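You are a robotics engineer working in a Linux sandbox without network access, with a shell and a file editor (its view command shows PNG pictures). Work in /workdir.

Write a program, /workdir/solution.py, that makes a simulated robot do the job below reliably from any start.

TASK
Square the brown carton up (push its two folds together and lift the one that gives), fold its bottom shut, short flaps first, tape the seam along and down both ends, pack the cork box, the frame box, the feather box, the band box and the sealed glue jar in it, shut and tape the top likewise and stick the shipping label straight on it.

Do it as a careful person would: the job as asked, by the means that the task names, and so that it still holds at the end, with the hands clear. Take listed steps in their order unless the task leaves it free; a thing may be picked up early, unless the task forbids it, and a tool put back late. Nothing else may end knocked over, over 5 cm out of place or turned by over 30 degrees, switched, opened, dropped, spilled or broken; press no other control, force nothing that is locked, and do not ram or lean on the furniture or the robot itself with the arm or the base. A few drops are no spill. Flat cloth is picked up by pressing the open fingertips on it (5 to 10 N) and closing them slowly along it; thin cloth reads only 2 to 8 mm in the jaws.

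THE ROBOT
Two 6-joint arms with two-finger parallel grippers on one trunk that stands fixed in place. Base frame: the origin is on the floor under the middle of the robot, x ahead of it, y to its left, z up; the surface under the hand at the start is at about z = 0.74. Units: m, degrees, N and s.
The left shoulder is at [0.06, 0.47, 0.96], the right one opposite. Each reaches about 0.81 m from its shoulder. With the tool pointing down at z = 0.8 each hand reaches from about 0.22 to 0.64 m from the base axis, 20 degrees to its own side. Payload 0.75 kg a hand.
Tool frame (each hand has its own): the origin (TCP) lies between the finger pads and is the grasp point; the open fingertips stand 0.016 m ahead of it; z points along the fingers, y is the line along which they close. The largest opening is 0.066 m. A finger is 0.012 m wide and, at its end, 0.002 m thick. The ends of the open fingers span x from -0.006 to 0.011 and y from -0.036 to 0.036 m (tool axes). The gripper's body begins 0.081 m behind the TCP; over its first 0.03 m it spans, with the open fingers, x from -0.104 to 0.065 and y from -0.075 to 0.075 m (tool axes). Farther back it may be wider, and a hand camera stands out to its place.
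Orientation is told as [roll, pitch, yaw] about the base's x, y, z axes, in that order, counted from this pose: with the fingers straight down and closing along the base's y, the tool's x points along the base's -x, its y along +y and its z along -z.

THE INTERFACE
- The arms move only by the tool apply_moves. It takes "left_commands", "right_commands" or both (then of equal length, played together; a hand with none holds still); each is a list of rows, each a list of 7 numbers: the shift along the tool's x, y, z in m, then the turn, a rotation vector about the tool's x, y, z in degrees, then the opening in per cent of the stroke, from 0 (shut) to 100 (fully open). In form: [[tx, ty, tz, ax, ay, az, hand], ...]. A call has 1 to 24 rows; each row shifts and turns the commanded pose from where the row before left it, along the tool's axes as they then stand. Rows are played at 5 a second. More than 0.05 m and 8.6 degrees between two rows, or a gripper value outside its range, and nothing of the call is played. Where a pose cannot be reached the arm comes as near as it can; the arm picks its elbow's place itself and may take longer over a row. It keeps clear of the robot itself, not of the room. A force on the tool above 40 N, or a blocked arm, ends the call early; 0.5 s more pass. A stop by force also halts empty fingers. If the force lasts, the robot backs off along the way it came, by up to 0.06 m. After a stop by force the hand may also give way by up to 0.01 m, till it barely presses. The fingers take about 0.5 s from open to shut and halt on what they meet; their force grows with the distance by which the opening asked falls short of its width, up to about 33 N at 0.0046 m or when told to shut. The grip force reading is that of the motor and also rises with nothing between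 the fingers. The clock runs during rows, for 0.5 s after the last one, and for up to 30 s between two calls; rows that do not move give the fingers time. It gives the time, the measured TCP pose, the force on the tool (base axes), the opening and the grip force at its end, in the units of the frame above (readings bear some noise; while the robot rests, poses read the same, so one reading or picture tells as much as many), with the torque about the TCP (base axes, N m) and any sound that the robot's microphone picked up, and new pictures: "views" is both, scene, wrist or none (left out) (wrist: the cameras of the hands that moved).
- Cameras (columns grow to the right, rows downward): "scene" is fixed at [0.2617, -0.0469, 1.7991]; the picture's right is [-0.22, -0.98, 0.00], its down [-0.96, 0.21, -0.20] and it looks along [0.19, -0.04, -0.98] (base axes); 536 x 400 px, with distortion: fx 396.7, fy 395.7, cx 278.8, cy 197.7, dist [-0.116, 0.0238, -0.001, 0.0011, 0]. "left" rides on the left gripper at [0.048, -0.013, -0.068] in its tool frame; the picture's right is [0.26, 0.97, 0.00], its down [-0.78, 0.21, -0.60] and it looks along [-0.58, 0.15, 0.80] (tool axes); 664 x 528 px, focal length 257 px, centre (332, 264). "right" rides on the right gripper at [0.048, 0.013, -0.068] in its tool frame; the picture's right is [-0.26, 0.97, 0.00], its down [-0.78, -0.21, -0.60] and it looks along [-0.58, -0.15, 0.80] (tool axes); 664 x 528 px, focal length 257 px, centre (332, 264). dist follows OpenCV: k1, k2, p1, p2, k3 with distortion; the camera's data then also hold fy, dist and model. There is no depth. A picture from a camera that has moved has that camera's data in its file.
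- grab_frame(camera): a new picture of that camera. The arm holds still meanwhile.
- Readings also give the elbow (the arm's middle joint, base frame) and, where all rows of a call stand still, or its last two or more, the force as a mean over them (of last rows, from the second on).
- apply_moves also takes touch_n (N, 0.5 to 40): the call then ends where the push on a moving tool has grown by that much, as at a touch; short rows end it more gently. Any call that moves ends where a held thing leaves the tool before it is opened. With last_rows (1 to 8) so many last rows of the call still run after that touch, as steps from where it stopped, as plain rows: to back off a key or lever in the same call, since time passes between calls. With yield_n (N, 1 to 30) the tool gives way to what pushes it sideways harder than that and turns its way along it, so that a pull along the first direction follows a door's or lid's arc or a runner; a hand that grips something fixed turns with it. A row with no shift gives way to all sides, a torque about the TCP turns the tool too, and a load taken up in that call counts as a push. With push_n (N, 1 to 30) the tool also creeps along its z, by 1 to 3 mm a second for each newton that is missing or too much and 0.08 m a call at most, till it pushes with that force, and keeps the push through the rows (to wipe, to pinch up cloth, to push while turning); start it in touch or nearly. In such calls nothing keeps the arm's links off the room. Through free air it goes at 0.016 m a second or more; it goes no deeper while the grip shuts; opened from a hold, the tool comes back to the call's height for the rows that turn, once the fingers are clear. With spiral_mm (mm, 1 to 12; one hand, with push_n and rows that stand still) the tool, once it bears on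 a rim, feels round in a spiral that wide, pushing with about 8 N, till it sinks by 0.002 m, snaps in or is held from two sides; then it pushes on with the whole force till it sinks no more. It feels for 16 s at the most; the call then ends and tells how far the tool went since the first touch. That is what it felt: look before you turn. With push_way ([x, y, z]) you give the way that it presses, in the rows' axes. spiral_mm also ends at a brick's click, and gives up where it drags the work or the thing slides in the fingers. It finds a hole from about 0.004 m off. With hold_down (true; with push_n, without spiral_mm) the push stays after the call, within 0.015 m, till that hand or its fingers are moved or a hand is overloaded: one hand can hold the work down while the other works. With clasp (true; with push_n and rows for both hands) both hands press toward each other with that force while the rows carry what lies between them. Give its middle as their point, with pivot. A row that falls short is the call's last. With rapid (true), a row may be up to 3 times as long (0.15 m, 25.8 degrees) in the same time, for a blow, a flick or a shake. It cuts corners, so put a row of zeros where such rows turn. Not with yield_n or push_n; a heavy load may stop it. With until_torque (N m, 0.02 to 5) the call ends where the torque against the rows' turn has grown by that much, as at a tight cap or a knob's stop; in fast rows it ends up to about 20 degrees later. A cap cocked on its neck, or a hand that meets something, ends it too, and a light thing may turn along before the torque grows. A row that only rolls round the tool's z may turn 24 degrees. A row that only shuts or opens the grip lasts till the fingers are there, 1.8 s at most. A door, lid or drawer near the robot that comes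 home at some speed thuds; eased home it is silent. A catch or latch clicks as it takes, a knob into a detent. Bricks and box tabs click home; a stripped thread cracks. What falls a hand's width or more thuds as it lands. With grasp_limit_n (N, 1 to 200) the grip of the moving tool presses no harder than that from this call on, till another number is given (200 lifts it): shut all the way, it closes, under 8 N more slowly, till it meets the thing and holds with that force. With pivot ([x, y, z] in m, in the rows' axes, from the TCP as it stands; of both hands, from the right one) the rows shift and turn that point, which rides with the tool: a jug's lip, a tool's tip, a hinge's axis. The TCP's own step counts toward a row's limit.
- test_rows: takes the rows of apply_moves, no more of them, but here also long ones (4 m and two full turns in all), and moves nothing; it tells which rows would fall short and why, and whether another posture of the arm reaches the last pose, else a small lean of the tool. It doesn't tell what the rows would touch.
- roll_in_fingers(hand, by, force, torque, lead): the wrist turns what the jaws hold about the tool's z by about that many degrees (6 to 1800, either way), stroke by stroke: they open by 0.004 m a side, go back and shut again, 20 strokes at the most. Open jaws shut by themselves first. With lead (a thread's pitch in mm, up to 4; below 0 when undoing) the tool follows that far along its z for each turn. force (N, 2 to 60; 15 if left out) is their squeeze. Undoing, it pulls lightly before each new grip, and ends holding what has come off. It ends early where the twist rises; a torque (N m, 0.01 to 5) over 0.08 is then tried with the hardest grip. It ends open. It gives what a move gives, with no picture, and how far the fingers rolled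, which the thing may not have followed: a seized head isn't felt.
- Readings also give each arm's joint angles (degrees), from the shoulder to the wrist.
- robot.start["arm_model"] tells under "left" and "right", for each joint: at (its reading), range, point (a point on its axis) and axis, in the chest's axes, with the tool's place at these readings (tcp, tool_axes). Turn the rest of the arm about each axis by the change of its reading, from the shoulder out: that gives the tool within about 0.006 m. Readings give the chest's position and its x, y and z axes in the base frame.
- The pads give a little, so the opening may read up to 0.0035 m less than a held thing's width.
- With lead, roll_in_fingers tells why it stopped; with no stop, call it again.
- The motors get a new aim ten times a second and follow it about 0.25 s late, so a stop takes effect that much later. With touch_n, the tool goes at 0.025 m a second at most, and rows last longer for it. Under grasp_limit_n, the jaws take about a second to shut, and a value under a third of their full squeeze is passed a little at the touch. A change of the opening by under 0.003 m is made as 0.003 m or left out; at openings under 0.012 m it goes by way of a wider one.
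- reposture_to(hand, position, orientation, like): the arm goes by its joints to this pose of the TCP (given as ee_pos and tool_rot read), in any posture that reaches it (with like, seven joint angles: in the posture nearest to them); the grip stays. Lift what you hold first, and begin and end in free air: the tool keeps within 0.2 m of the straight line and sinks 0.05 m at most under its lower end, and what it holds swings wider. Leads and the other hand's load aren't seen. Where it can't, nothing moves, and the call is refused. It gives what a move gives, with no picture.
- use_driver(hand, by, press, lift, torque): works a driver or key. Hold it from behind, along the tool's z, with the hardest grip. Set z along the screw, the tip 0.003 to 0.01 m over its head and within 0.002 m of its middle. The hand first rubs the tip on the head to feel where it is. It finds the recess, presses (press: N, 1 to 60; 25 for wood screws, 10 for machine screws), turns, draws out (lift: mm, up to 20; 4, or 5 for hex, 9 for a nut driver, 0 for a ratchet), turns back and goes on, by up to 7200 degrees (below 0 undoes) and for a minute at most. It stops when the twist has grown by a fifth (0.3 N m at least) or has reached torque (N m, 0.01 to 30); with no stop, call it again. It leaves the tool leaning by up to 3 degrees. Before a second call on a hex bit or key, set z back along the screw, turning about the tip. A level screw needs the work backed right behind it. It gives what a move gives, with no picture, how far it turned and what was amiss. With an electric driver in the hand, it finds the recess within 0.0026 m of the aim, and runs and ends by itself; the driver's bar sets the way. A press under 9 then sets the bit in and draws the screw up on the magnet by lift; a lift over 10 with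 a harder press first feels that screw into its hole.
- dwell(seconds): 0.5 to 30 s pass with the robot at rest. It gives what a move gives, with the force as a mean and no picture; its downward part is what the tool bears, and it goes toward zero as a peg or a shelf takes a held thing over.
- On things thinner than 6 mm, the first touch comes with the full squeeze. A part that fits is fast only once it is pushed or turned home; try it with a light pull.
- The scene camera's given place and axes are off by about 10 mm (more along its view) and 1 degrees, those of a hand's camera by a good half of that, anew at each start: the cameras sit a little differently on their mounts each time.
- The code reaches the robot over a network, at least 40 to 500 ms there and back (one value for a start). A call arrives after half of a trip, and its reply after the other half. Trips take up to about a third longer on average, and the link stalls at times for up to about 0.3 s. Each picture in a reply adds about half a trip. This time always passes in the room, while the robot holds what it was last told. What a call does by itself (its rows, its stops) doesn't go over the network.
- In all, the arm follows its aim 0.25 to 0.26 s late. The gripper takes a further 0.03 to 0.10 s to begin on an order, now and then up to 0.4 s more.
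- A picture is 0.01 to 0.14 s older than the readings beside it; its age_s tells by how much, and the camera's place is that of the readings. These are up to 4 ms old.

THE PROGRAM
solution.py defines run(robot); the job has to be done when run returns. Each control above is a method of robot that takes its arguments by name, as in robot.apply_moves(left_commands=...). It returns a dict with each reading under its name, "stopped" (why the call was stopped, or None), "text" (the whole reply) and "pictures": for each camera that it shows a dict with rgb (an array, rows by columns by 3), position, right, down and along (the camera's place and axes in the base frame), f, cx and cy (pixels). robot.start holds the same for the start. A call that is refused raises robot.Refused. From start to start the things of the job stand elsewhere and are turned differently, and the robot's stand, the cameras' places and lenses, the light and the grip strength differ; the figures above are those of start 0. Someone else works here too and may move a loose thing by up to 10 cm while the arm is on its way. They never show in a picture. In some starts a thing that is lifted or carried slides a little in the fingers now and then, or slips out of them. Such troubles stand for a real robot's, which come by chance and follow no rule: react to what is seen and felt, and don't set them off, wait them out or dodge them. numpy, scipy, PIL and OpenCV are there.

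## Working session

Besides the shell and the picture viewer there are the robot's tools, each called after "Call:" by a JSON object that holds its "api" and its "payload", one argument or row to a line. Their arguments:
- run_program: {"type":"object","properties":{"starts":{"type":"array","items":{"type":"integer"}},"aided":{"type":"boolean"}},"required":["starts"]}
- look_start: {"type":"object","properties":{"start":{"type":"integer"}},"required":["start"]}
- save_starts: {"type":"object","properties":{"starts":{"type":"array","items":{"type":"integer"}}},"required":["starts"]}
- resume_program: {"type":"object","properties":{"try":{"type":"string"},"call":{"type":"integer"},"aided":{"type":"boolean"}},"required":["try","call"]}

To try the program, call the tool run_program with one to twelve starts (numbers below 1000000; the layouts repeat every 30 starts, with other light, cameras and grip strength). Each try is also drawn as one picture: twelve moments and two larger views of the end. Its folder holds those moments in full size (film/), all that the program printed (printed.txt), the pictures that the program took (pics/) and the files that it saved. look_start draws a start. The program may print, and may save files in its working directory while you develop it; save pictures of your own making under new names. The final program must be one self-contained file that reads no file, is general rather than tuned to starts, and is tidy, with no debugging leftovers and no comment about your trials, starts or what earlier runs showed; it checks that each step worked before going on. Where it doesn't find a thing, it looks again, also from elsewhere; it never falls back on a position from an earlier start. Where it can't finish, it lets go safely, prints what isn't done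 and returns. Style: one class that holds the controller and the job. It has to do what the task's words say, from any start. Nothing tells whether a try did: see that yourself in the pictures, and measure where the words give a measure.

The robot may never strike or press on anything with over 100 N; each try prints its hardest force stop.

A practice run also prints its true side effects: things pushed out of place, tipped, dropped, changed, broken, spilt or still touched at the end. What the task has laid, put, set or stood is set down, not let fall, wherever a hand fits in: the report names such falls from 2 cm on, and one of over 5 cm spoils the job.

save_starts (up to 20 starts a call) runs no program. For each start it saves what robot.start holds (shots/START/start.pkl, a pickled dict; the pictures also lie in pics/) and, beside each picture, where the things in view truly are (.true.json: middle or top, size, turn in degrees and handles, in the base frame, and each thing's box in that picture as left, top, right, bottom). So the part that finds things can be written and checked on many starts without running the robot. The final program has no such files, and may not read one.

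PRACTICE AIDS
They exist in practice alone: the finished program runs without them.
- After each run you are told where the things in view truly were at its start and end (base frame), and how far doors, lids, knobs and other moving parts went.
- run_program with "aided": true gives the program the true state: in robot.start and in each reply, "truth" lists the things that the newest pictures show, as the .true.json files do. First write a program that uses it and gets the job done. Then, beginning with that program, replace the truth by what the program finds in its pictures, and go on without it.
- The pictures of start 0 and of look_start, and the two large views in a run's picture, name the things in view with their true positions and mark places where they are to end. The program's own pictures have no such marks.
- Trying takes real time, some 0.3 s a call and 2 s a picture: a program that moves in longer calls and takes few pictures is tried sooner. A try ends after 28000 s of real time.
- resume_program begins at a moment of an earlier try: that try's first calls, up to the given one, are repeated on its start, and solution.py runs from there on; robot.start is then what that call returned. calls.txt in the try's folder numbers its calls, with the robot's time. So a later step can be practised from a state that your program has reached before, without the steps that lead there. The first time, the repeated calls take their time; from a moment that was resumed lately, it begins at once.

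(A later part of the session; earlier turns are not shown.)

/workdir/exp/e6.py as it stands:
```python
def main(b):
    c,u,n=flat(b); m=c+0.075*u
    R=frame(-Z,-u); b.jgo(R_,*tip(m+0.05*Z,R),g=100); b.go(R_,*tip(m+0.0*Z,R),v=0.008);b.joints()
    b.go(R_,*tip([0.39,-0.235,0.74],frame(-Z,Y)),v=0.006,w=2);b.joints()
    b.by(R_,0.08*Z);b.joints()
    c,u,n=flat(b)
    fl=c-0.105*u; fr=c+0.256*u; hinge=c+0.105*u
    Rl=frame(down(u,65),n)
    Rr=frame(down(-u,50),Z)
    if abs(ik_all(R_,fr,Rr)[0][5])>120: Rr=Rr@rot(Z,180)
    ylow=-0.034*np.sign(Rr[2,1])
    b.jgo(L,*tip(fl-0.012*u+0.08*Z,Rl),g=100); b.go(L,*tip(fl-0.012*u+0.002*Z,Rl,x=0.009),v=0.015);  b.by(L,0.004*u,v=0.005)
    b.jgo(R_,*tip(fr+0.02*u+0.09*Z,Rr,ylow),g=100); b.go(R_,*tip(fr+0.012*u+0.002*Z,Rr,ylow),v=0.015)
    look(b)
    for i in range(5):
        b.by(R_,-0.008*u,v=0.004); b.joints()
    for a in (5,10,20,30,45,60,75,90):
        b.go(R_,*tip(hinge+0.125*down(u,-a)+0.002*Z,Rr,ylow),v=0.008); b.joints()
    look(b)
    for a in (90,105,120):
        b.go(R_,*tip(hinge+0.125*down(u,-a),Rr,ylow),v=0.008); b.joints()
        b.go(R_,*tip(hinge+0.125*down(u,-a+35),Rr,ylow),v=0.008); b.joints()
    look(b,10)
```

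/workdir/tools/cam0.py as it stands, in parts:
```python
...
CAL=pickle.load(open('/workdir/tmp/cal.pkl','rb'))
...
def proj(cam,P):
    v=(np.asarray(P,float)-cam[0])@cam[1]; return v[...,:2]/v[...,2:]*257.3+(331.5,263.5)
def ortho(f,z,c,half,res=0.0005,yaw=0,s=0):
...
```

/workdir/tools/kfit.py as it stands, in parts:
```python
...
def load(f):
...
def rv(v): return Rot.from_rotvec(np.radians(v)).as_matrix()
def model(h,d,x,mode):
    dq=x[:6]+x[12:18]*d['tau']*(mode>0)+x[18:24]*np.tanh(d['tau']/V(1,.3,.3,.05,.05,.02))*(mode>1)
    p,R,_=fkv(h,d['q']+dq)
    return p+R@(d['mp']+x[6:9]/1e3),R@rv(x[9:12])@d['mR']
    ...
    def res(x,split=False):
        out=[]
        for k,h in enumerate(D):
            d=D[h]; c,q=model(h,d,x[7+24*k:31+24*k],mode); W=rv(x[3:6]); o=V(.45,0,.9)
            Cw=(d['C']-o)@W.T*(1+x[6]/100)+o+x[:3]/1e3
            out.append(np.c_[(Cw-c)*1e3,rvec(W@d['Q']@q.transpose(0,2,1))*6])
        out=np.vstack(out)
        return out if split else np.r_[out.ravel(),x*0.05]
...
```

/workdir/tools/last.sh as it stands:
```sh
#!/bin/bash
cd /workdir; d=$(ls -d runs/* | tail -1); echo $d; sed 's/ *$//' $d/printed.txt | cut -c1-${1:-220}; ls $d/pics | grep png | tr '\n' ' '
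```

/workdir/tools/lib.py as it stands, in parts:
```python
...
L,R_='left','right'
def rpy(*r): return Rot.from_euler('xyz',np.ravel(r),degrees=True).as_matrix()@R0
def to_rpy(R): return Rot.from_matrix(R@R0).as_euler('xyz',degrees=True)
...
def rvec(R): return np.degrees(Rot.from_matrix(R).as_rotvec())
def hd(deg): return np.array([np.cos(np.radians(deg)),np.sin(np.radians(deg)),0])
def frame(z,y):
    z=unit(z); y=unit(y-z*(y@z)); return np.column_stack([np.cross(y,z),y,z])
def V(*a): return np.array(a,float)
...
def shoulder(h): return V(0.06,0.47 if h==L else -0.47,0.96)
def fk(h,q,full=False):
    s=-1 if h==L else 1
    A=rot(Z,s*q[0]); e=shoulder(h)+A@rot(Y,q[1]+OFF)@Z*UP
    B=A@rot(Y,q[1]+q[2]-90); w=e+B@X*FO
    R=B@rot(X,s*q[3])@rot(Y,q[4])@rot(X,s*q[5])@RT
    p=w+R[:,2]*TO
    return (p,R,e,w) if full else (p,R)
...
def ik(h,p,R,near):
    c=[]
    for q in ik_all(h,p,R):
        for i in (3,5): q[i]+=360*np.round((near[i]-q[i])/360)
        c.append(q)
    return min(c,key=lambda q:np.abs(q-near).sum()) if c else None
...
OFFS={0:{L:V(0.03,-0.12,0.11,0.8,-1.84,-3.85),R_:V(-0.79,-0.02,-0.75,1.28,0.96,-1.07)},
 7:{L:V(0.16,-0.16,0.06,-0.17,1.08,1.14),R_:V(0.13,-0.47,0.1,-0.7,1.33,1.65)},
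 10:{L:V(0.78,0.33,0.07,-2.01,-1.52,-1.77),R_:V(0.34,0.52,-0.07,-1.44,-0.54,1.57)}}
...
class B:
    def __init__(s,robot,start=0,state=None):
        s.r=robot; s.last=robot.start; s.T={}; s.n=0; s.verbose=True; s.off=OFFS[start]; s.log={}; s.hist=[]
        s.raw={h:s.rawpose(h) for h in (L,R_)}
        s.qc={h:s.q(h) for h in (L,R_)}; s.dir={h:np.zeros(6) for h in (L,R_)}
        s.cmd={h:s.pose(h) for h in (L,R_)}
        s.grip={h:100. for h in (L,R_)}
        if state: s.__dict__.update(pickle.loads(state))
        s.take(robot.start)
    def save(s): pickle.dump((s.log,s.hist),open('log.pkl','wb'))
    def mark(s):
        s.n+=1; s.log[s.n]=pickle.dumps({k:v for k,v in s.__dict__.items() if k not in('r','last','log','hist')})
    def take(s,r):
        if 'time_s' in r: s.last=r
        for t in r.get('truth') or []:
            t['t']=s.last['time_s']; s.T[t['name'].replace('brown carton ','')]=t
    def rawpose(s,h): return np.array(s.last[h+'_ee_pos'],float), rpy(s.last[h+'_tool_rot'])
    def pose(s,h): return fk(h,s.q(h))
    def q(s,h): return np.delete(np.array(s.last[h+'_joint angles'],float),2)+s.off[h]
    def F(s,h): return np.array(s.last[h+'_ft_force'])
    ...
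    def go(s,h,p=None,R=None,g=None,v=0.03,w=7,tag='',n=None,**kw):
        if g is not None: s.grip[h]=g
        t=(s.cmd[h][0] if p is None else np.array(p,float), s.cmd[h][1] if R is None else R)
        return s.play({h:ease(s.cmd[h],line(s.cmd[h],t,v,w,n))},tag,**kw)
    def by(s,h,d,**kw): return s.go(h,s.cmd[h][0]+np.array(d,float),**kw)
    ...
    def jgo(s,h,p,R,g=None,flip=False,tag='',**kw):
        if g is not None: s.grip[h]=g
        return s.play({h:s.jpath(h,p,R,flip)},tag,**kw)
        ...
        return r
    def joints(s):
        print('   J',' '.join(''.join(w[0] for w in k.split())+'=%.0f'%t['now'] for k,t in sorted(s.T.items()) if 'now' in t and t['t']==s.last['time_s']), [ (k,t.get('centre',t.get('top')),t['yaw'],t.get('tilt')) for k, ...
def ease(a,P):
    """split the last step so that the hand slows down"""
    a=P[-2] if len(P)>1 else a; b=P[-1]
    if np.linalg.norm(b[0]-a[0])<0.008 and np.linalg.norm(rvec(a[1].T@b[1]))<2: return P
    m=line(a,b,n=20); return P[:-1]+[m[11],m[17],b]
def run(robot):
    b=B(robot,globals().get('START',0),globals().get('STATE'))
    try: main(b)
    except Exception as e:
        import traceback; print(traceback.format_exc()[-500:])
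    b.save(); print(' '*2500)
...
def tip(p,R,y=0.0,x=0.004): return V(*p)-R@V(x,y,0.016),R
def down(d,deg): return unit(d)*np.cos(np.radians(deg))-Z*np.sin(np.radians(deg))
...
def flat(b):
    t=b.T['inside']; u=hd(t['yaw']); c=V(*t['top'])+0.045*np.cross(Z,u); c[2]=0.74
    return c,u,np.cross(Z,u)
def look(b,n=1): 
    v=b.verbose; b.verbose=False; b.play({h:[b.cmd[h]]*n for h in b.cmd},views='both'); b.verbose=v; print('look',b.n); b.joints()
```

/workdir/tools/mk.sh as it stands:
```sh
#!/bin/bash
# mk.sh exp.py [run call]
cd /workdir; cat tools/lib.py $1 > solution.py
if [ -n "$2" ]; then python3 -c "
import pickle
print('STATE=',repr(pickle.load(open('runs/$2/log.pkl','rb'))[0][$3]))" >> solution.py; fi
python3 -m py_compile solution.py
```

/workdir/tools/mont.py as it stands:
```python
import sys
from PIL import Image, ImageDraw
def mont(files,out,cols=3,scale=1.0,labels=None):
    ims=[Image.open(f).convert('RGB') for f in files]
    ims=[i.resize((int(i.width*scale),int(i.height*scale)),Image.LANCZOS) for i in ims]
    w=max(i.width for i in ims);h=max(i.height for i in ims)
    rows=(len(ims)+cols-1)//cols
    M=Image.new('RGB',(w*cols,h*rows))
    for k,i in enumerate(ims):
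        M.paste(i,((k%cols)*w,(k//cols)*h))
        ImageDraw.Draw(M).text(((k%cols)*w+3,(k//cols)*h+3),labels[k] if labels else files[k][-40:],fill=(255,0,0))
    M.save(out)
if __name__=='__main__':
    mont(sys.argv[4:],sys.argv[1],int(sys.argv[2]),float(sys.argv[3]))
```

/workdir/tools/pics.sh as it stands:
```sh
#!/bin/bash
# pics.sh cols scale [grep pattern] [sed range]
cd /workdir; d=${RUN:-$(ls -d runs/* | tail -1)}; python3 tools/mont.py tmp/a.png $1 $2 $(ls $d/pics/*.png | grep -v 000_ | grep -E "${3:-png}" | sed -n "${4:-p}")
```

```bash
cd /workdir && tools/last.sh 130; tools/pics.sh 3 0.6
```

```text
runs/011_start0
#1  r p 421,-240,806 e -1,2,-0 r -0.3,0.0,0.3 F 0,1,3 g 65.9 q 33,29,101,-0,51,11
#2  r p 424,-240,771 e 3,2,15 r 0.3,-0.8,-0.3 F -9,-4,28 g 65.9 q 32,33,101,-0,45,11
   J bbf=0 btf=0 bw=178 fbf=0 ftf=0 lbf=0 ltf=0 lw=2 [('brown carton', [0.393, -0.173, 0.742], -68.0, 0), ('inside', [0.351, -0.18
#3  r p 406,-231,773 e 12,4,17 r 1.0,-2.7,1.4 F 10,2,9 g 65.9 q 35,30,106,-1,41,34
   J bbf=0 btf=0 bw=178 fbf=0 ftf=0 lbf=0 ltf=0 lw=2 [('brown carton', [0.376, -0.161, 0.742], -75.0, 0), ('inside', [0.333, -0.17
#4  r p 394,-235,837 e 0,0,1 r -0.2,-0.4,0.4 F -2,-1,-5 g 65.9 q 35,22,105,-0,53,35
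   J bbf=0 btf=0 bw=178 fbf=0 ftf=0 lbf=0 ltf=0 lw=2 [('brown carton', [0.373, -0.161, 0.742], -75.0, 0), ('inside', [0.33, -0.172
#5  l p 341,-43,836 e -1,1,-0 r 0.5,-0.2,-0.3 F -1,2,2 g 65.9 q 59,40,77,10,40,-23
#6  l p 342,-50,762 e -1,-1,1 r 0.3,-0.6,-0.4 F -4,7,2 g 65.9 q 59,48,77,12,31,-25
#7  l p 344,-53,761 e -0,-0,1 r 0.4,-0.5,-0.3 F -5,10,2 g 65.9 q 59,49,75,12,32,-24
#8  r p 443,-407,863 e -2,4,-1 r 0.4,0.4,0.6 F -7,1,1 g 65.9 q -8,27,102,38,75,-42
#9  r p 445,-393,794 e 2,10,18 r 1.3,-1.5,1.2 F -13,3,29 g 62.8 q -7,35,104,42,65,-50
look 10
   J btf=0 bw=178 lbf=0 ltf=0 lw=2 rbf=-0 rtf=-0 rw=2 [('brown carton', [0.373, -0.161, 0.742], -75.0, 0), ('inside', [0.33, -0.17
#11  r p 447,-392,790 e 6,4,14 r 0.7,-2.0,0.5 F 6,-4,12 g 64.7 q -6,35,104,43,64,-50
   J btf=0 bw=178 lbf=0 ltf=0 lw=2 rbf=-0 rtf=-0 rw=2 [('brown carton', [0.373, -0.161, 0.742], -75.0, 0), ('inside', [0.33, -0.17
#12  r p 447,-391,790 e 8,-4,14 r 0.3,-2.0,-0.2 F 6,-7,13 g 65.1 q -6,35,104,43,63,-50
   J btf=0 bw=178 lbf=0 ltf=0 lw=2 rbf=-0 rtf=-0 rw=2 [('brown carton', [0.373, -0.161, 0.742], -75.0, 0), ('inside', [0.33, -0.17
#13  r p 447,-391,790 e 11,-11,14 r -0.3,-2.4,-0.9 F 8,-14,12 g 65.9 q -6,35,105,43,62,-49
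   J btf=0 bw=178 lbf=0 ltf=0 lw=2 rbf=-0 rtf=-0 rw=2 [('brown carton', [0.373, -0.161, 0.742], -75.0, 0), ('inside', [0.33, -0.17
#14  r p 448,-390,790 e 13,-18,14 r -0.7,-3.0,-1.3 F 9,-17,11 g 65.9 q -6,34,105,43,61,-49
   J btf=0 bw=178 lbf=0 ltf=0 lw=2 rbf=-0 rtf=-0 rw=2 [('brown carton', [0.373, -0.161, 0.742], -75.0, 0), ('inside', [0.33, -0.17
#15  r p 448,-387,790 e 16,-23,14 r -1.1,-3.5,-1.4 F 11,-23,12 g 65.9 q -5,34,106,43,60,-49
   J btf=0 bw=178 lbf=0 ltf=0 lw=2 rbf=-0 rtf=-0 rw=2 [('brown carton', [0.372, -0.159, 0.742], -75.0, 0), ('inside', [0.329, -0.1
#16  r p 433,-366,792 e 1,0,5 r 0.2,-0.6,0.6 F 3,-0,-2 g 65.9 q -3,34,107,44,62,-48
   J bbf=0 btf=0 bw=178 lbf=0 lw=2 rbf=-0 rtf=-0 rw=2 [('brown carton', [0.373, -0.16, 0.742], -75.0, 0), ('inside', [0.33, -0.172
#17  r p 430,-362,796 e -2,2,-1 r 0.4,0.5,0.3 F 6,-0,-5 g 65.9 q -2,33,107,44,63,-46
   J bbf=0 btf=0 bw=178 lbf=0 lw=2 rbf=-0 rtf=-0 rw=2 [('brown carton', [0.373, -0.16, 0.742], -75.0, 0), ('inside', [0.33, -0.172
#18  r p 428,-357,817 e -3,2,-1 r 0.4,0.5,0.4 F 6,-1,-4 g 65.9 q -2,30,108,43,65,-44
   J bbf=0 btf=0 bw=178 lbf=0 lw=2 rbf=-0 rtf=-0 rw=2 [('brown carton', [0.373, -0.16, 0.742], -75.0, 0), ('inside', [0.33, -0.172
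#19  r p 426,-348,838 e -3,2,-1 r 0.4,0.4,0.5 F 6,0,-3 g 65.9 q -0,27,108,43,66,-41
   J btf=0 bw=178 lbf=0 ltf=0 lw=2 rbf=-0 rtf=-0 rw=2 [('brown carton', [0.373, -0.16, 0.742], -75.0, 0), ('inside', [0.33, -0.172
#20  r p 421,-329,864 e -2,1,-0 r 0.3,0.5,0.7 F 7,-0,-3 g 65.9 q 2,23,108,43,68,-37
   J btf=0 bw=178 fbf=0 lbf=0 ltf=0 lw=2 rtf=-0 rw=2 [('brown carton', [0.373, -0.16, 0.742], -75.0, 0), ('inside', [0.33, -0.172,
#21  r p 414,-305,885 e -2,1,1 r 0.4,0.7,0.2 F 7,1,-3 g 65.9 q 6,20,109,44,68,-32
   J btf=0 bw=178 fbf=0 ftf=0 lbf=0 ltf=0 lw=2 rw=2 [('brown carton', [0.373, -0.16, 0.742], -75.0, 0), ('inside', [0.33, -0.172, 
#22  r p 407,-278,898 e -2,-1,1 r 0.2,0.2,0.1 F 6,0,-1 g 65.9 q 10,17,109,45,66,-29
   J btf=0 bw=178 fbf=0 ftf=0 lbf=0 ltf=0 lw=2 rw=2 [('brown carton', [0.373, -0.16, 0.742], -75.0, 0), ('inside', [0.33, -0.172, 
#23  r p 398,-246,901 e -3,-1,-0 r -0.1,0.6,0.2 F 4,0,-2 g 65.9 q 15,17,109,46,64,-25
   J bbf=0 bw=178 fbf=0 ftf=0 lbf=0 ltf=0 lw=2 rw=2 [('brown carton', [0.373, -0.16, 0.742], -75.0, 0), ('inside', [0.33, -0.172, 
look 24
   J bbf=0 btf=0 bw=178 fbf=0 ftf=0 lbf=0 ltf=0 lw=2 [('brown carton', [0.373, -0.16, 0.742], -75.0, 0), ('inside', [0.33, -0.172,
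#25  r p 399,-245,901 e -1,0,2 r 0.3,-0.0,0.3 F 0,0,3 g 65.9 q 15,17,109,46,63,-25
   J bbf=0 btf=0 bw=178 fbf=0 ftf=0 lbf=0 ltf=0 lw=2 [('brown carton', [0.373, -0.16, 0.742], -75.0, 0), ('inside', [0.33, -0.172,
#26  r p 418,-314,877 e -1,1,1 r 0.1,0.5,0.5 F -6,-0,1 g 65.9 q 5,21,108,43,67,-34
   J bbf=0 btf=0 bw=178 fbf=0 ftf=0 lbf=0 ltf=0 lw=2 [('brown carton', [0.373, -0.16, 0.742], -75.0, 0), ('inside', [0.33, -0.172,
#27  r p 391,-215,897 e -1,-1,2 r -0.2,0.2,0.4 F 0,-1,-4 g 65.9 q 20,18,109,47,60,-22
   J bbf=0 btf=0 bw=178 fbf=0 ftf=0 lbf=0 ltf=0 lw=2 [('brown carton', [0.373, -0.16, 0.742], -75.0, 0), ('inside', [0.33, -0.172,
#28  r p 410,-286,892 e -2,1,1 r 0.1,0.1,0.5 F -7,-0,-0 g 65.9 q 9,18,109,44,66,-30
   J bbf=0 btf=0 bw=178 fbf=0 ftf=0 lbf=0 ltf=0 lw=2 [('brown carton', [0.373, -0.16, 0.742], -75.0, 0), ('inside', [0.33, -0.172,
#29  r p 383,-187,884 e -1,-2,1 r -0.0,0.4,-0.0 F -5,-2,2 g 65.9 q 24,19,109,50,57,-21
   J bbf=0 btf=0 bw=178 fbf=0 ftf=0 lbf=0 ltf=0 lw=2 [('brown carton', [0.373, -0.16, 0.742], -75.0, 0), ('inside', [0.33, -0.172,
#30  r p 401,-257,900 e -2,-1,2 r 0.2,0.3,0.4 F -1,1,-5 g 65.9 q 13,17,109,46,65,-26
   J bbf=0 btf=0 bw=178 fbf=0 ftf=0 lbf=0 ltf=0 lw=2 [('brown carton', [0.373, -0.16, 0.742], -75.0, 0), ('inside', [0.33, -0.172,
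look 31
   J bbf=0 btf=0 bw=178 fbf=0 ftf=0 lbf=0 ltf=0 lw=2 [('brown carton', [0.373, -0.16, 0.742], -75.0, 0), ('inside', [0.33, -0.172,

000_left.png 000_right.png 000_scene.png 013_left.png 013_right.png 013_scene.png 030_left.png 030_right.png 030_scene.png 039_left.png 039_right.png 039_scene.png 
```

View /workdir/tmp/a.png

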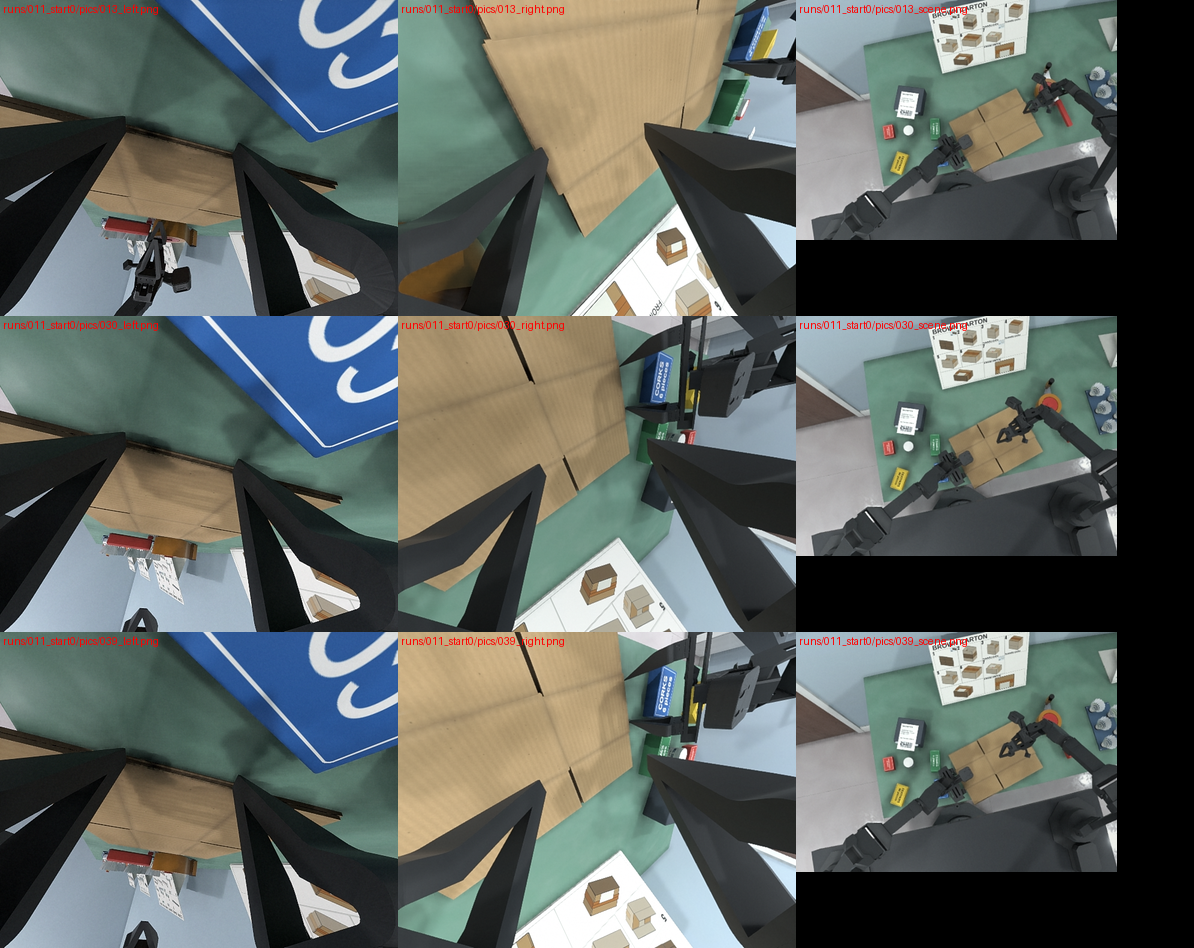

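```bash
cd /workdir && cat >> tools/lib.py <<'E'
def jac(h,q):
    p,R=fk(h,q); J=np.zeros((6,6))
    for j in range(6):
        p1,R1=fk(h,q+0.01*np.eye(6)[j]); J[:,j]=np.r_[p1-p,np.radians(rvec(R1@R.T))]/np.radians(0.01)
    return J
E
cat > tmp/f3.py <<'E'
import sys; sys.path.insert(0,'/workdir/tools')
from cam0 import *
np.set_printoptions(precision=2)
E=[];T=[]
for r in ('009','011'):
    log,hist=pickle.load(open(f'runs/{r}_start0/log.pkl','rb'))
    for n,tag,d,cmd in hist:
        st=pickle.loads(log[n]); h=R_
        q=np.delete(d[h+'_joint angles'],2); q=ik(h,V(*d[h+'_ee_pos']),rpy(d[h+'_tool_rot']),q); qc=ik(h,*st['raw'][h],q)
        E.append(q-qc); T.append(jac(h,q).T@np.r_[d[h+'_ft_force'],d[h+'_moment']])
E=np.array(E);T=np.array(T)
for j in range(6):
    c=np.polyfit(E[:,j],T[:,j],1); print(j+1,'Nm/deg',c,'res',np.std(T[:,j]-np.polyval(c,E[:,j])).round(2),'range',E[:,j].min().round(2),E[:,j].max().round(2))
import glob
F=sorted(glob.glob('runs/006_start0/pics/*_right.png'))
c=V(0.39,-0.174,0)+0.075*hd(-68)
a=[ortho(f,0.752,c,(.2,.14),0.0005,-68) for f in ('runs/006_start0/pics/013_right.png','runs/006_start0/pics/014_right.png')]
cv2.imwrite('tmp/a.png',np.hstack(a))
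E
python3 tmp/f3.py
```

```text
1 Nm/deg [2.83 0.06] res 0.7 range -3.14 0.69
2 Nm/deg [ 2.21 -1.64] res 2.04 range -2.93 2.38
3 Nm/deg [ 3.93 -0.3 ] res 0.9 range -1.46 0.95
4 Nm/deg [ 0.38 -0.33] res 0.32 range -1.08 1.82
5 Nm/deg [ 1.03 -0.48] res 1.24 range -0.44 1.75
6 Nm/deg [0.06 0.01] res 0.09 range -1.35 0.67
```

View /workdir/tmp/a.png

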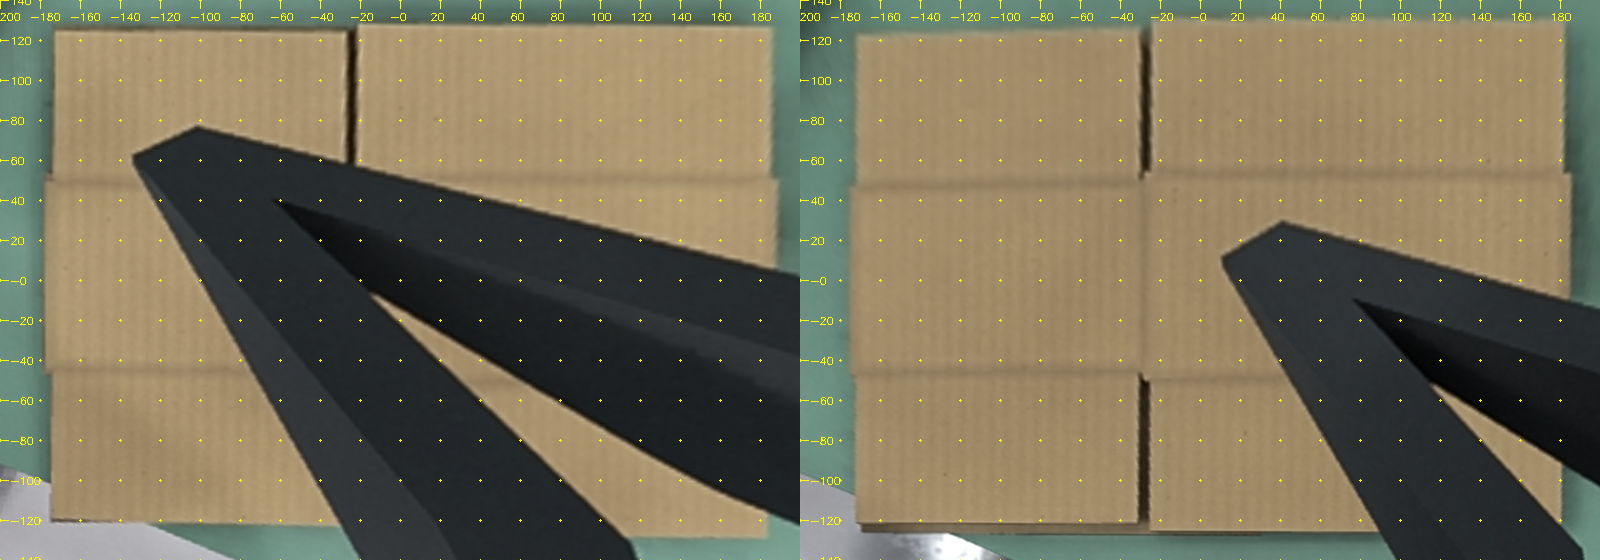

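```bash
cd /workdir && cat > tmp/f4.py <<'E'
import sys; sys.path.insert(0,'/workdir/tools')
from cam0 import *
from scipy.ndimage import map_coordinates
np.set_printoptions(precision=2)
for s in (0,7,10):
    f=f'runs/006_start{s}'; D,(C,Q,P,meta)=load(f); x=CAL[s,L]['W']; W=rv(x[3:6]); o=V(.45,0,.9)
    tr=lambda p:(p-o)@W.T*(1+x[6]/100)+o+x[:3]/1e3
    C=tr(C);Q=W@Q;P=tr(P)
    data=pickle.load(open(f+'/data.pkl','rb'))
    print('scene err',(C[0]-meta[0][2][0])*1e3,rvec(Q[0]@meta[0][2][1].T))
    T={t['name']:t for m in meta for t in m[1]['truth']}
    for nm in ('cork box','feather box','band box','shipping label'):
        t=T[nm]; a=hd(t['yaw']); b=hd(t['yaw']+90); c=V(*t['centre'][:2],t['foot_top_z'][1]); sx,sy=t['size'][:2]
        m=(np.abs((P-c)@a)<sx/2)&(np.abs((P-c)@b)<sy/2)&(np.abs(P[:,2]-c[2])<0.012)
        dz=np.median(P[m,2])-c[2]; c[2]+=dz; res=[]
        for i in range(1,len(data)):
            im=data[i][1]['pictures'][data[i][0]]['rgb'].astype(float); r=[]
            for d,e,hs in ((a,b,sx/2),(-a,b,sx/2),(b,a,sy/2),(-b,a,sy/2)):
                k=np.arange(-.009,.009,.00025); G=c+d*(hs+k[:,None,None])+e*np.linspace(-.015,.015,9)[None,:,None]
                u=proj((C[i],Q[i]),G)
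                if u.min()<0 or u[...,0].max()>660 or u[...,1].max()>520 or ((C[i]-c)@d>hs and nm[0]!='s'): r.append(np.nan); continue
                v=np.stack([map_coordinates(im[...,ch],[u[...,1],u[...,0]],order=1).mean(1) for ch in range(3)],1)
                v=v[:,0] if nm[0]=='s' else (v[:,2]-v[:,1] if nm[0]=='c' else v[:,0]-v[:,1])
                g=-np.gradient(v); r.append(k[g.argmax()] if g.max()>3 else np.nan)
            res.append(r)
        r=np.nanmedian(res,0); print(s,nm,c,'dz',round(dz*1e3,1),'dxy',((r[0]-r[1])/2*a+(r[2]-r[3])/2*b)[:2]*1e3,'size',V(r[0]+r[1],r[2]+r[3])*1e3)
E
python3 tmp/f4.py 2>&1 | grep -v -i 'warn\|nanmed'
```

```text
scene err [-0.68  5.01  5.74] [-0.62 -0.3  -0.22]
0 cork box [0.33 0.03 0.77] dz 2.0 dxy [ 3.89 -1.85] size [-0.12 -0.37]
0 feather box [0.34 0.22 0.77] dz 1.8 dxy [ 4.98 -2.88] size [ 0.  -0.5]
0 band box [0.48 0.24 0.77] dz 2.1 dxy [ 5.2 -2.9] size [-0.5  -0.62]
0 shipping label [0.57 0.12 0.82] dz 2.4 dxy [ 4.74 -3.06] size [1.  1.5]
scene err [-2.09 -3.8  -2.97] [ 0.34 -0.12  0.61]
7 cork box [0.39 0.16 0.77] dz 0.9 dxy [-3.63 -0.96] size [0. 0.]
7 feather box [0.39 0.26 0.77] dz 0.9 dxy [-3.23 -1.14] size [ 0.   -0.12]
7 band box [0.46 0.34 0.77] dz 0.9 dxy [-2.84 -1.1 ] size [-0.12 -0.12]
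7 shipping label [0.66 0.17 0.82] dz 1.5 dxy [-3.11 -1.46] size [1.25 3.25]
scene err [  6.44  -6.92 -10.35] [ 0.22  0.44 -0.45]
10 cork box [0.35 0.13 0.76] dz -3.4 dxy [1.27 0.23] size [-1.62 -4.5 ]
10 feather box [0.34 0.01 0.77] dz -3.5 dxy [1.99 0.61] size [0.63 0.  ]
10 band box [0.46 0.19 0.77] dz -4.0 dxy [1.84 2.31] size [-0.75 -3.5 ]
10 shipping label [0.58 0.02 0.81] dz -5.0 dxy [2.5  0.17] size [1.75 2.  ]
```

```bash
cd /workdir && cat > tmp/f5.py <<'E'
import sys; sys.path.insert(0,'/workdir/tools')
import kfit
from kfit import *
np.set_printoptions(precision=2)
for s in (0,7,10):
  D,_=load(f'runs/006_start{s}')
  for mode in ('none','base','links'):
    def res(x,split=False):
        out=[]
        for k,h in enumerate(D):
            e=x[55+6*k:61+6*k]; kfit.UP=0.30585+(e[0]/1e3 if mode=='links' else 0); kfit.FO=0.3+(e[1]/1e3 if mode=='links' else 0)
            d=D[h]; c,q=model(h,d,x[7+24*k:31+24*k],1); W=rv(x[3:6]); o=V(.45,0,.9)
            if mode=='base': c=(c-shoulder(h))@rv(e[3:]).T+shoulder(h)+e[:3]/1e3; q=rv(e[3:])@q
            Cw=(d['C']-o)@W.T*(1+x[6]/100)+o+x[:3]/1e3
            out.append(np.c_[(Cw-c)*1e3,rvec(W@d['Q']@q.transpose(0,2,1))*6])
        out=np.vstack(out)
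        return out if split else np.r_[out.ravel(),x*0.05]
    r=least_squares(res,np.zeros(67),loss='soft_l1',f_scale=0.5); print(s,mode,round(r.cost,1),r.x[55:],r.x[:7])
E
python3 tmp/f5.py
```

```text
0 none 20.2 [0. 0. 0. 0. 0. 0. 0. 0. 0. 0. 0. 0.] [ 5.3  -2.42 -0.18 -0.51 -0.68 -0.14  0.64]
0 base 16.0 [-1.99  1.06  0.52 -0.14 -0.28  0.01 -1.54  0.05  0.1   0.01  0.24 -0.36] [ 3.71 -1.11 -0.62 -0.46 -0.64 -0.05  0.76]
0 links 19.1 [-0.29 -0.31  0.    0.    0.    0.   -0.41 -0.68  0.    0.    0.    0.  ] [ 4.8  -2.55 -0.51 -0.51 -0.65 -0.16  0.63]
7 none 20.8 [0. 0. 0. 0. 0. 0. 0. 0. 0. 0. 0. 0.] [-5.39 -0.37  0.26  0.05  0.59 -0.36 -0.14]
7 base 15.9 [ 1.48 -0.54 -0.14  0.05 -0.33 -0.03  1.93  0.28 -0.84 -0.12  0.31  0.1 ] [-3.56  0.26  0.98  0.13  0.44 -0.23 -0.22]
7 links 19.8 [-0.35  0.98  0.    0.    0.    0.   -0.11  0.2   0.    0.    0.    0.  ] [-5.05 -0.74 -0.05  0.03  0.56 -0.37 -0.15]
10 none 27.3 [0. 0. 0. 0. 0. 0. 0. 0. 0. 0. 0. 0.] [ 1.29  1.97 -5.92  0.32 -0.2  -0.1  -0.65]
10 base 11.3 [-0.09 -1.96  0.42  0.24  0.07 -0.41 -0.87  1.5   0.3  -0.09 -0.66  0.08] [ 0.96  0.44 -0.73  0.26 -0.73 -0.24 -0.99]
10 links 19.4 [ 1.48  0.89 -0.   -0.   -0.    0.    0.93  1.66  0.    0.    0.    0.  ] [ 2.56  1.96 -4.65  0.34 -0.3  -0.09 -0.52]
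```

```bash
cd /workdir
python3 - <<'E'
s=open('tools/lib.py').read()
s=s.replace("t['t']=s.last['time_s']; s.T","""t['t']=s.last['time_s']
            for k in ('centre','top','pivot','handles'):
                if k in t: t[k]=(np.array(t[k])+s.shift).round(4).tolist()
            s.T""")
s=s.replace("s.off=OFFS[start];","s.off=OFFS[start]; s.shift={0:V(.0047,-.0027,.002),7:V(-.0032,-.0012,.001),10:V(.0019,.0008,-.004)}[start];")
s=s.replace("    def save(s):","""    def sync(s):
        for h in (L,R_):
            s.take(s.r.reposture_to(hand=h,position=list(map(float,s.raw[h][0])),orientation=list(map(float,to_rpy(s.raw[h][1]))),like=s.last[h+'_joint angles'])); s.mark()
    def save(s):""")
s=s.replace("    try: main(b)","    if 'STATE' not in globals(): b.sync()\n    try: main(b)")
i=s.index("    def joints(s):"); j=s.index("def ease")
s=s[:i]+'''    def joints(s):
        T={k:t for k,t in s.T.items() if t['t']==s.last['time_s']}
        f=lambda v:','.join('%.0f'%(x*1e3) for x in v)
        print('   J',' '.join(''.join(w[0] for w in k.split())+'=%.0f'%t['now'] for k,t in sorted(T.items()) if abs(t.get('now',0))>0.6), *[f"{k[:5]} {f(t.get('centre',t.get('top')))} y{t['yaw']:.0f} t{t.get('tilt','')}" for k,t in T.items() if k in(globals().get('WATCH') or ('inside',))])
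'''+s[j:]
s=s.replace("c[2]=0.74","c[2]=0.74+b.shift[2]")
open('tools/lib.py','w').write(s)
s=open('exp/e6.py').read()
s=s.replace("m+0.0*Z","m+0.006*Z").replace("[0.39,-0.235,0.74]","[0.40,-0.235,0.748]")
open('exp/e6.py','w').write(s)
E
tools/mk.sh exp/e6.py
```

```text
(no output)
```

Call:
{"api": "run_program", "payload": {
  "starts": [0],
  "aided": true
}}

```text
start 0: the program ran to its end; ended at 22 s after 11 calls; force stops 1, the hardest at 40 N; side effects: order gun is still touched; picture: runs/012_start0/film.png
truly, at the start (base frame, m): brown carton middle [0.39, -0.174, 0.742], turned -68.0 degrees; cork box middle [0.325, 0.031, 0.753], turned 174.0 degrees; brown carton inside top [0.348, -0.191, 0.818], turned -68.0 degrees; frame box middle [0.448, 0.032, 0.76], turned 171.0 degrees; feather box middle [0.336, 0.216, 0.755], turned 150.0 degrees; band box middle [0.481, 0.24, 0.754], turned 179.0 degrees; sealed glue jar middle [0.467, 0.149, 0.759], turned -27.0 degrees; shipping label middle [0.568, 0.125, 0.815], turned -110.0 degrees; brown carton left bottom flap middle [0.3, -0.178, 0.748], turned to 0.0 degrees (shut 90.0, open 0.0); brown carton left wall middle [0.378, -0.146, 0.748], turned to 2.0 degrees (shut 90.0, open 0.0); brown carton front bottom flap middle [0.307, -0.208, 0.742], turned to 0.0 degrees (shut 90.0, open 0.0); brown carton left top flap middle [0.457, -0.115, 0.748], turned to 0.0 degrees (shut 90.0, open 0.0); brown carton front top flap middle [0.472, -0.141, 0.742], turned to 0.0 degrees (shut 90.0, open 0.0); brown carton back bottom flap middle [0.363, -0.347, 0.751], turned to 0.0 degrees (shut 90.0, open 0.0); brown carton back wall middle [0.446, -0.313, 0.751], turned to 178.0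 degrees (shut 90.0, open 0.0); label feeder middle [0.593, 0.116, 0.777], turned -110.0 degrees
truly, at the end (base frame, m): brown carton middle [0.391, -0.16, 0.742], turned -75.0 degrees; cork box middle [0.325, 0.031, 0.753], turned 174.0 degrees; brown carton inside top [0.348, -0.171, 0.818], turned -75.0 degrees; frame box middle [0.448, 0.032, 0.76], turned 171.0 degrees; feather box middle [0.336, 0.216, 0.755], turned 150.0 degrees; band box middle [0.481, 0.24, 0.754], turned 179.0 degrees; sealed glue jar middle [0.467, 0.149, 0.759], turned -27.0 degrees; shipping label middle [0.568, 0.125, 0.815], turned -110.0 degrees; brown carton left wall middle [0.384, -0.131, 0.748], turned to 2.0 degrees (shut 90.0, open 0.0); brown carton right wall middle [0.437, -0.335, 0.744], turned to 2.0 degrees (shut 90.0, open 0.0); brown carton back wall middle [0.429, -0.305, 0.751], turned to 178.0 degrees (shut 90.0, open 0.0); brown carton right top flap middle [0.519, -0.313, 0.744], turned to -0.0 degrees (shut 90.0, open 0.0); red tape gun middle [0.48, -0.517, 0.772], turned 11.0 degrees; brown carton left bottom flap middle [0.302, -0.152, 0.748], turned to 0.0 degrees (shut 90.0, open 0.0); brown carton left top flap middle [0.466, -0.11, 0.748], turned to 0.0 degrees (shut 90.0, open 0.0); brown carton right bottom flap middle [0.354, -0.356, 0.744], turned to -0.0 degrees (shut 90.0, open 0.0)
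truly, parts that move: brown carton left bottom flap turns from 90 (shut) to 0 (open) degrees: 0 at the start, 0 to 0 on the way, 0 at the end; brown carton left wall turns from 90 (shut) to 0 (open) degrees: 2 at the start, 2 to 2 on the way, 2 at the end; brown carton front bottom flap turns from 90 (shut) to 0 (open) degrees: 0 at the start, 0 to 0 on the way, 0 at the end; brown carton left top flap turns from 90 (shut) to 0 (open) degrees: 0 at the start, 0 to 0 on the way, 0 at the end; brown carton front top flap turns from 90 (shut) to 0 (open) degrees: 0 at the start, 0 to 0 on the way, 0 at the end; brown carton back bottom flap turns from 90 (shut) to 0 (open) degrees: 0 at the start, 0 to 0 on the way, 0 at the end; brown carton back wall turns from 90 (shut) to 0 (open) degrees: 178 at the start, 178 to 178 on the way, 178 at the end; brown carton back top flap turns from 90 (shut) to 0 (open) degrees: 0 at the start, 0 to 0 on the way, 0 at the end
```

```bash
cd /workdir && tools/last.sh 130
```

```text
runs/012_start0
#3  r p 423,-246,801 e -3,-2,-7 r -1.0,0.9,0.3 F 2,2,4 g 65.9 q 32,30,100,-1,52,10
#4  r p 425,-247,771 e -1,-2,7 r -0.5,-0.1,1.2 F -8,-5,31 g 65.5 q 32,33,101,-1,46,9
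   J bw=178 lw=2 insid 355,-193,820 y-68 t
#5  r p 413,-237,772 e 9,-2,8 r 0.1,-2.0,1.3 F 10,1,10 g 65.9 q 34,31,104,-1,43,34
   J bw=178 lw=2 insid 355,-175,820 y-75 t
#6  r p 401,-238,835 e -3,-3,-9 r -1.2,0.6,0.4 F 0,-2,-5 g 65.9 q 35,23,103,-1,55,35
   J bw=178 lw=2 insid 353,-174,820 y-75 t
#7  l p 362,-43,828 e -3,3,-10 r 1.0,0.2,-0.4 F -6,8,2 g 65.9 q 57,43,73,11,42,-25
#8  l p 363,-48,760 e -3,3,-3 r 0.8,0.4,0.2 F -9,16,13 g 65.5 q 57,51,72,13,35,-27
#9  l p 366,-50,760 e -2,4,-3 r 1.0,0.5,0.4 F -10,18,13 g 65.5 q 57,51,71,12,36,-26
#10  r p 463,-411,858 e -4,1,-8 r -0.4,1.1,0.5 F -7,2,1 g 65.9 q -8,30,96,37,77,-40
#11  r p 470,-401,807 e 4,3,29 r 0.5,-1.0,-0.5 F -1,1,5 g 65.1 q -7,36,97,40,69,-45
return s.play({h:ease(s.cmd[h],line(s.cmd[h],t,v,w,n))},tag,**kw)
           ~~~~~~^^^^^^^^^^^^^^^^^^^^^^^^^^^^^^^^^^^^^^^^^^^^^^^^^^^^
  File "solution.py", line 119, in play
    if s.last['stopped']: raise RuntimeError('STOP '+s.last['stopped'])
                          ^^^^^^^^^^^^^^^^^^^^^^^^^^^^^^^^^^^^^^^^^^^^^
RuntimeError: STOP stopped in row 8 (right hand): the force on the tool passed its limit at 40 N (the readings are from after the 


000_left.png 000_right.png 000_scene.png 
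```

```bash
cd /workdir && sed -i "/if 'STATE' not in globals(): b.sync()/d" tools/lib.py && sed -i "s/import traceback; print(traceback.format_exc()\[-500:\])/import traceback; print('ERR',repr(e)[:300],[f.lineno for f in traceback.extract_tb(e.__traceback__)])/" tools/lib.py && cat > exp/e6.py <<'E'
def main(b):
    c,u,n=flat(b)
    fl=c-0.105*u; fr=c+0.256*u; hinge=c+0.105*u
    Rl=frame(down(u,65),n)
    Rr=frame(down(-u,85),-n)
    b.jgo(L,*tip(fl-0.012*u+0.08*Z,Rl),g=100); b.go(L,*tip(fl-0.012*u+0.002*Z,Rl,x=0.009),v=0.015);  b.by(L,0.004*u,v=0.005)
    b.jgo(R_,*tip(fr+0.012*u+0.09*Z,Rr),g=100); b.go(R_,*tip(fr+0.012*u+0.003*Z,Rr),v=0.015)
    look(b)
    for i in range(3):
        b.by(R_,-0.009*u,v=0.004); b.joints()
    for a in (5,15,30,45,60,75,90):
        Rr=frame(down(-u,max(45,85-a)),-n)
        b.go(R_,*tip(hinge+0.133*down(u,-a)+0.002*Z,Rr,x=0),v=0.008); b.joints()
    look(b)
    for a in (90,105,120):
        b.go(R_,*tip(hinge+0.13*down(u,-a),Rr),v=0.008); b.joints()
        b.go(R_,*tip(hinge+0.13*down(u,-a+35),Rr),v=0.008); b.joints()
    look(b,10)
E
tools/mk.sh exp/e6.py
```

```text
(no output)
```

Call:
{"api": "run_program", "payload": {
  "starts": [0],
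  "aided": true
}}

```text
start 0: the program ran to its end; ended at 27 s after 15 calls; force stops 0; side effects: order carton left is still touched; order carton right is still touched; picture: runs/013_start0/film.png
truly, at the start (base frame, m): brown carton middle [0.39, -0.174, 0.742], turned -68.0 degrees; cork box middle [0.325, 0.031, 0.753], turned 174.0 degrees; brown carton inside top [0.348, -0.191, 0.818], turned -68.0 degrees; frame box middle [0.448, 0.032, 0.76], turned 171.0 degrees; feather box middle [0.336, 0.216, 0.755], turned 150.0 degrees; band box middle [0.481, 0.24, 0.754], turned 179.0 degrees; sealed glue jar middle [0.467, 0.149, 0.759], turned -27.0 degrees; shipping label middle [0.568, 0.125, 0.815], turned -110.0 degrees; brown carton left bottom flap middle [0.3, -0.178, 0.748], turned to 0.0 degrees (shut 90.0, open 0.0); brown carton left wall middle [0.378, -0.146, 0.748], turned to 2.0 degrees (shut 90.0, open 0.0); brown carton front bottom flap middle [0.307, -0.208, 0.742], turned to 0.0 degrees (shut 90.0, open 0.0); brown carton left top flap middle [0.457, -0.115, 0.748], turned to 0.0 degrees (shut 90.0, open 0.0); brown carton front top flap middle [0.472, -0.141, 0.742], turned to 0.0 degrees (shut 90.0, open 0.0); brown carton back bottom flap middle [0.363, -0.347, 0.751], turned to 0.0 degrees (shut 90.0, open 0.0); brown carton back wall middle [0.446, -0.313, 0.751], turned to 178.0 degrees (shut 90.0, open 0.0); label feeder middle [0.593, 0.116, 0.777], turned -110.0 degrees
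truly, at the end (base frame, m): brown carton middle [0.384, -0.166, 0.779], turned -69.0 degrees; cork box middle [0.325, 0.031, 0.753], turned 174.0 degrees; brown carton inside top [0.333, -0.157, 0.851], turned -69.0 degrees; frame box middle [0.448, 0.032, 0.76], turned 171.0 degrees; feather box middle [0.336, 0.216, 0.755], turned 150.0 degrees; band box middle [0.481, 0.24, 0.754], turned 179.0 degrees; sealed glue jar middle [0.467, 0.149, 0.759], turned -27.0 degrees; shipping label middle [0.568, 0.125, 0.815], turned -110.0 degrees; brown carton left wall middle [0.373, -0.138, 0.775], turned to 2.0 degrees (shut 90.0, open 0.0); brown carton right wall middle [0.445, -0.322, 0.847], turned to 2.0 degrees (shut 90.0, open 0.0); brown carton left top flap middle [0.452, -0.107, 0.775], turned to 0.0 degrees (shut 90.0, open 0.0); brown carton left bottom flap middle [0.294, -0.169, 0.775], turned to -0.1 degrees (shut 90.0, open 0.0); brown carton back wall middle [0.434, -0.293, 0.842], turned to 178.0 degrees (shut 90.0, open 0.0); brown carton right top flap middle [0.524, -0.291, 0.847], turned to -0.0 degrees (shut 90.0, open 0.0); brown carton right bottom flap middle [0.366, -0.353, 0.847], turned to 0.0 degrees (shut 90.0, open 0.0); brown carton front top flap middle [0.467, -0.134, 0.779], turned to -0.0 degrees (shut 90.0, open 0.0)
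truly, parts that move: brown carton left bottom flap turns from 90 (shut) to 0 (open) degrees: 0 at the start, -0.1 to 0 on the way, -0.1 at the end; brown carton left wall turns from 90 (shut) to 0 (open) degrees: 2 at the start, 2 to 2.1 on the way, 2 at the end; brown carton front bottom flap turns from 90 (shut) to 0 (open) degrees: 0 at the start, 0 to 0.3 on the way, 0.3 at the end; brown carton left top flap turns from 90 (shut) to 0 (open) degrees: 0 at the start, 0 to 0 on the way, 0 at the end; brown carton front top flap turns from 90 (shut) to 0 (open) degrees: 0 at the start, 0 to 0 on the way, -0 at the end; brown carton back bottom flap turns from 90 (shut) to 0 (open) degrees: 0 at the start, 0 to 0 on the way, 0 at the end; brown carton back wall turns from 90 (shut) to 0 (open) degrees: 178 at the start, 178 to 178 on the way, 178 at the end; brown carton back top flap turns from 90 (shut) to 0 (open) degrees: 0 at the start, 0 to 0 on the way, 0 at the end
```

```bash
cd /workdir && tools/last.sh 130
```

```text
runs/013_start0
#1  l p 350,-65,839 e 0,1,1 r 0.2,-0.4,-0.2 F -5,9,1 g 65.9 q 61,43,70,4,42,-10
#2  l p 351,-71,764 e -0,-1,2 r 0.4,-0.2,-0.2 F -5,9,3 g 65.9 q 61,52,69,5,35,-11
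#3  l p 351,-73,763 e -1,-0,0 r 0.3,-0.3,-0.2 F -6,10,3 g 65.9 q 61,52,68,5,35,-11
#4  r p 491,-421,846 e -2,2,-2 r 0.5,0.3,0.2 F 0,0,3 g 65.9 q 4,26,96,6,60,-111
#5  r p 492,-421,761 e -2,2,-0 r 0.6,0.0,0.2 F -1,-1,5 g 65.9 q 4,36,98,7,48,-113
look 6
   J bw=178 lw=2 insid 353,-194,820 y-68 t
#7  r p 492,-418,761 e 1,-3,-0 r 0.4,-0.2,-0.8 F 11,-3,-4 g 65.9 q 5,36,98,7,47,-111
   J bw=178 lw=2 insid 353,-194,821 y-68 t
#8  r p 491,-418,763 e 4,-11,2 r 0.0,-0.6,-1.4 F 14,-9,-5 g 65.9 q 5,35,99,7,47,-110
   J bw=178 lw=2 insid 353,-193,821 y-68 t
#9  r p 491,-417,763 e 8,-19,2 r -0.4,-1.0,-1.4 F 13,-15,-4 g 65.9 q 5,35,99,6,46,-110
   J bw=178 lw=2 insid 352,-193,821 y-68 t
#10  r p 492,-416,775 e 7,-17,3 r -0.9,-1.1,-1.2 F 7,-13,-3 g 65.9 q 3,34,98,11,50,-115
   J bw=178 lw=2 insid 351,-190,824 y-68 t
#11  r p 490,-415,795 e 6,-17,2 r -1.2,-0.9,-1.4 F 4,-12,-2 g 65.9 q -1,34,95,20,59,-123
   J bw=178 lw=2 insid 349,-185,831 y-68 t
#12  r p 487,-413,824 e 7,-24,1 r -1.8,-1.4,-1.5 F 2,-17,4 g 65.9 q -6,36,90,31,72,-131
   J bw=178 lw=2 insid 345,-178,839 y-68 t
#13  r p 483,-407,850 e 10,-35,1 r -2.0,-2.1,-2.3 F 7,-26,8 g 65.9 q -8,36,89,38,80,-133
   J bw=178 lw=2 insid 342,-169,846 y-68 t
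#14  r p 478,-400,877 e 15,-54,6 r -1.2,-3.3,-4.6 F 16,-32,7 g 65.9 q -8,31,92,40,79,-132
   J bw=178 lw=2 insid 339,-161,852 y-69 t
#15  r p 477,-399,885 e 26,-82,1 r -1.2,-3.7,-5.9 F -6,0,-2 g 65.9 q -8,29,93,40,79,-131
ERR RuntimeError('STOP stopped in row 3 (right hand): the arm was blocked (hand on something outside); the commanded pose is now t

000_left.png 000_right.png 000_scene.png 008_left.png 008_right.png 008_scene.png 
```

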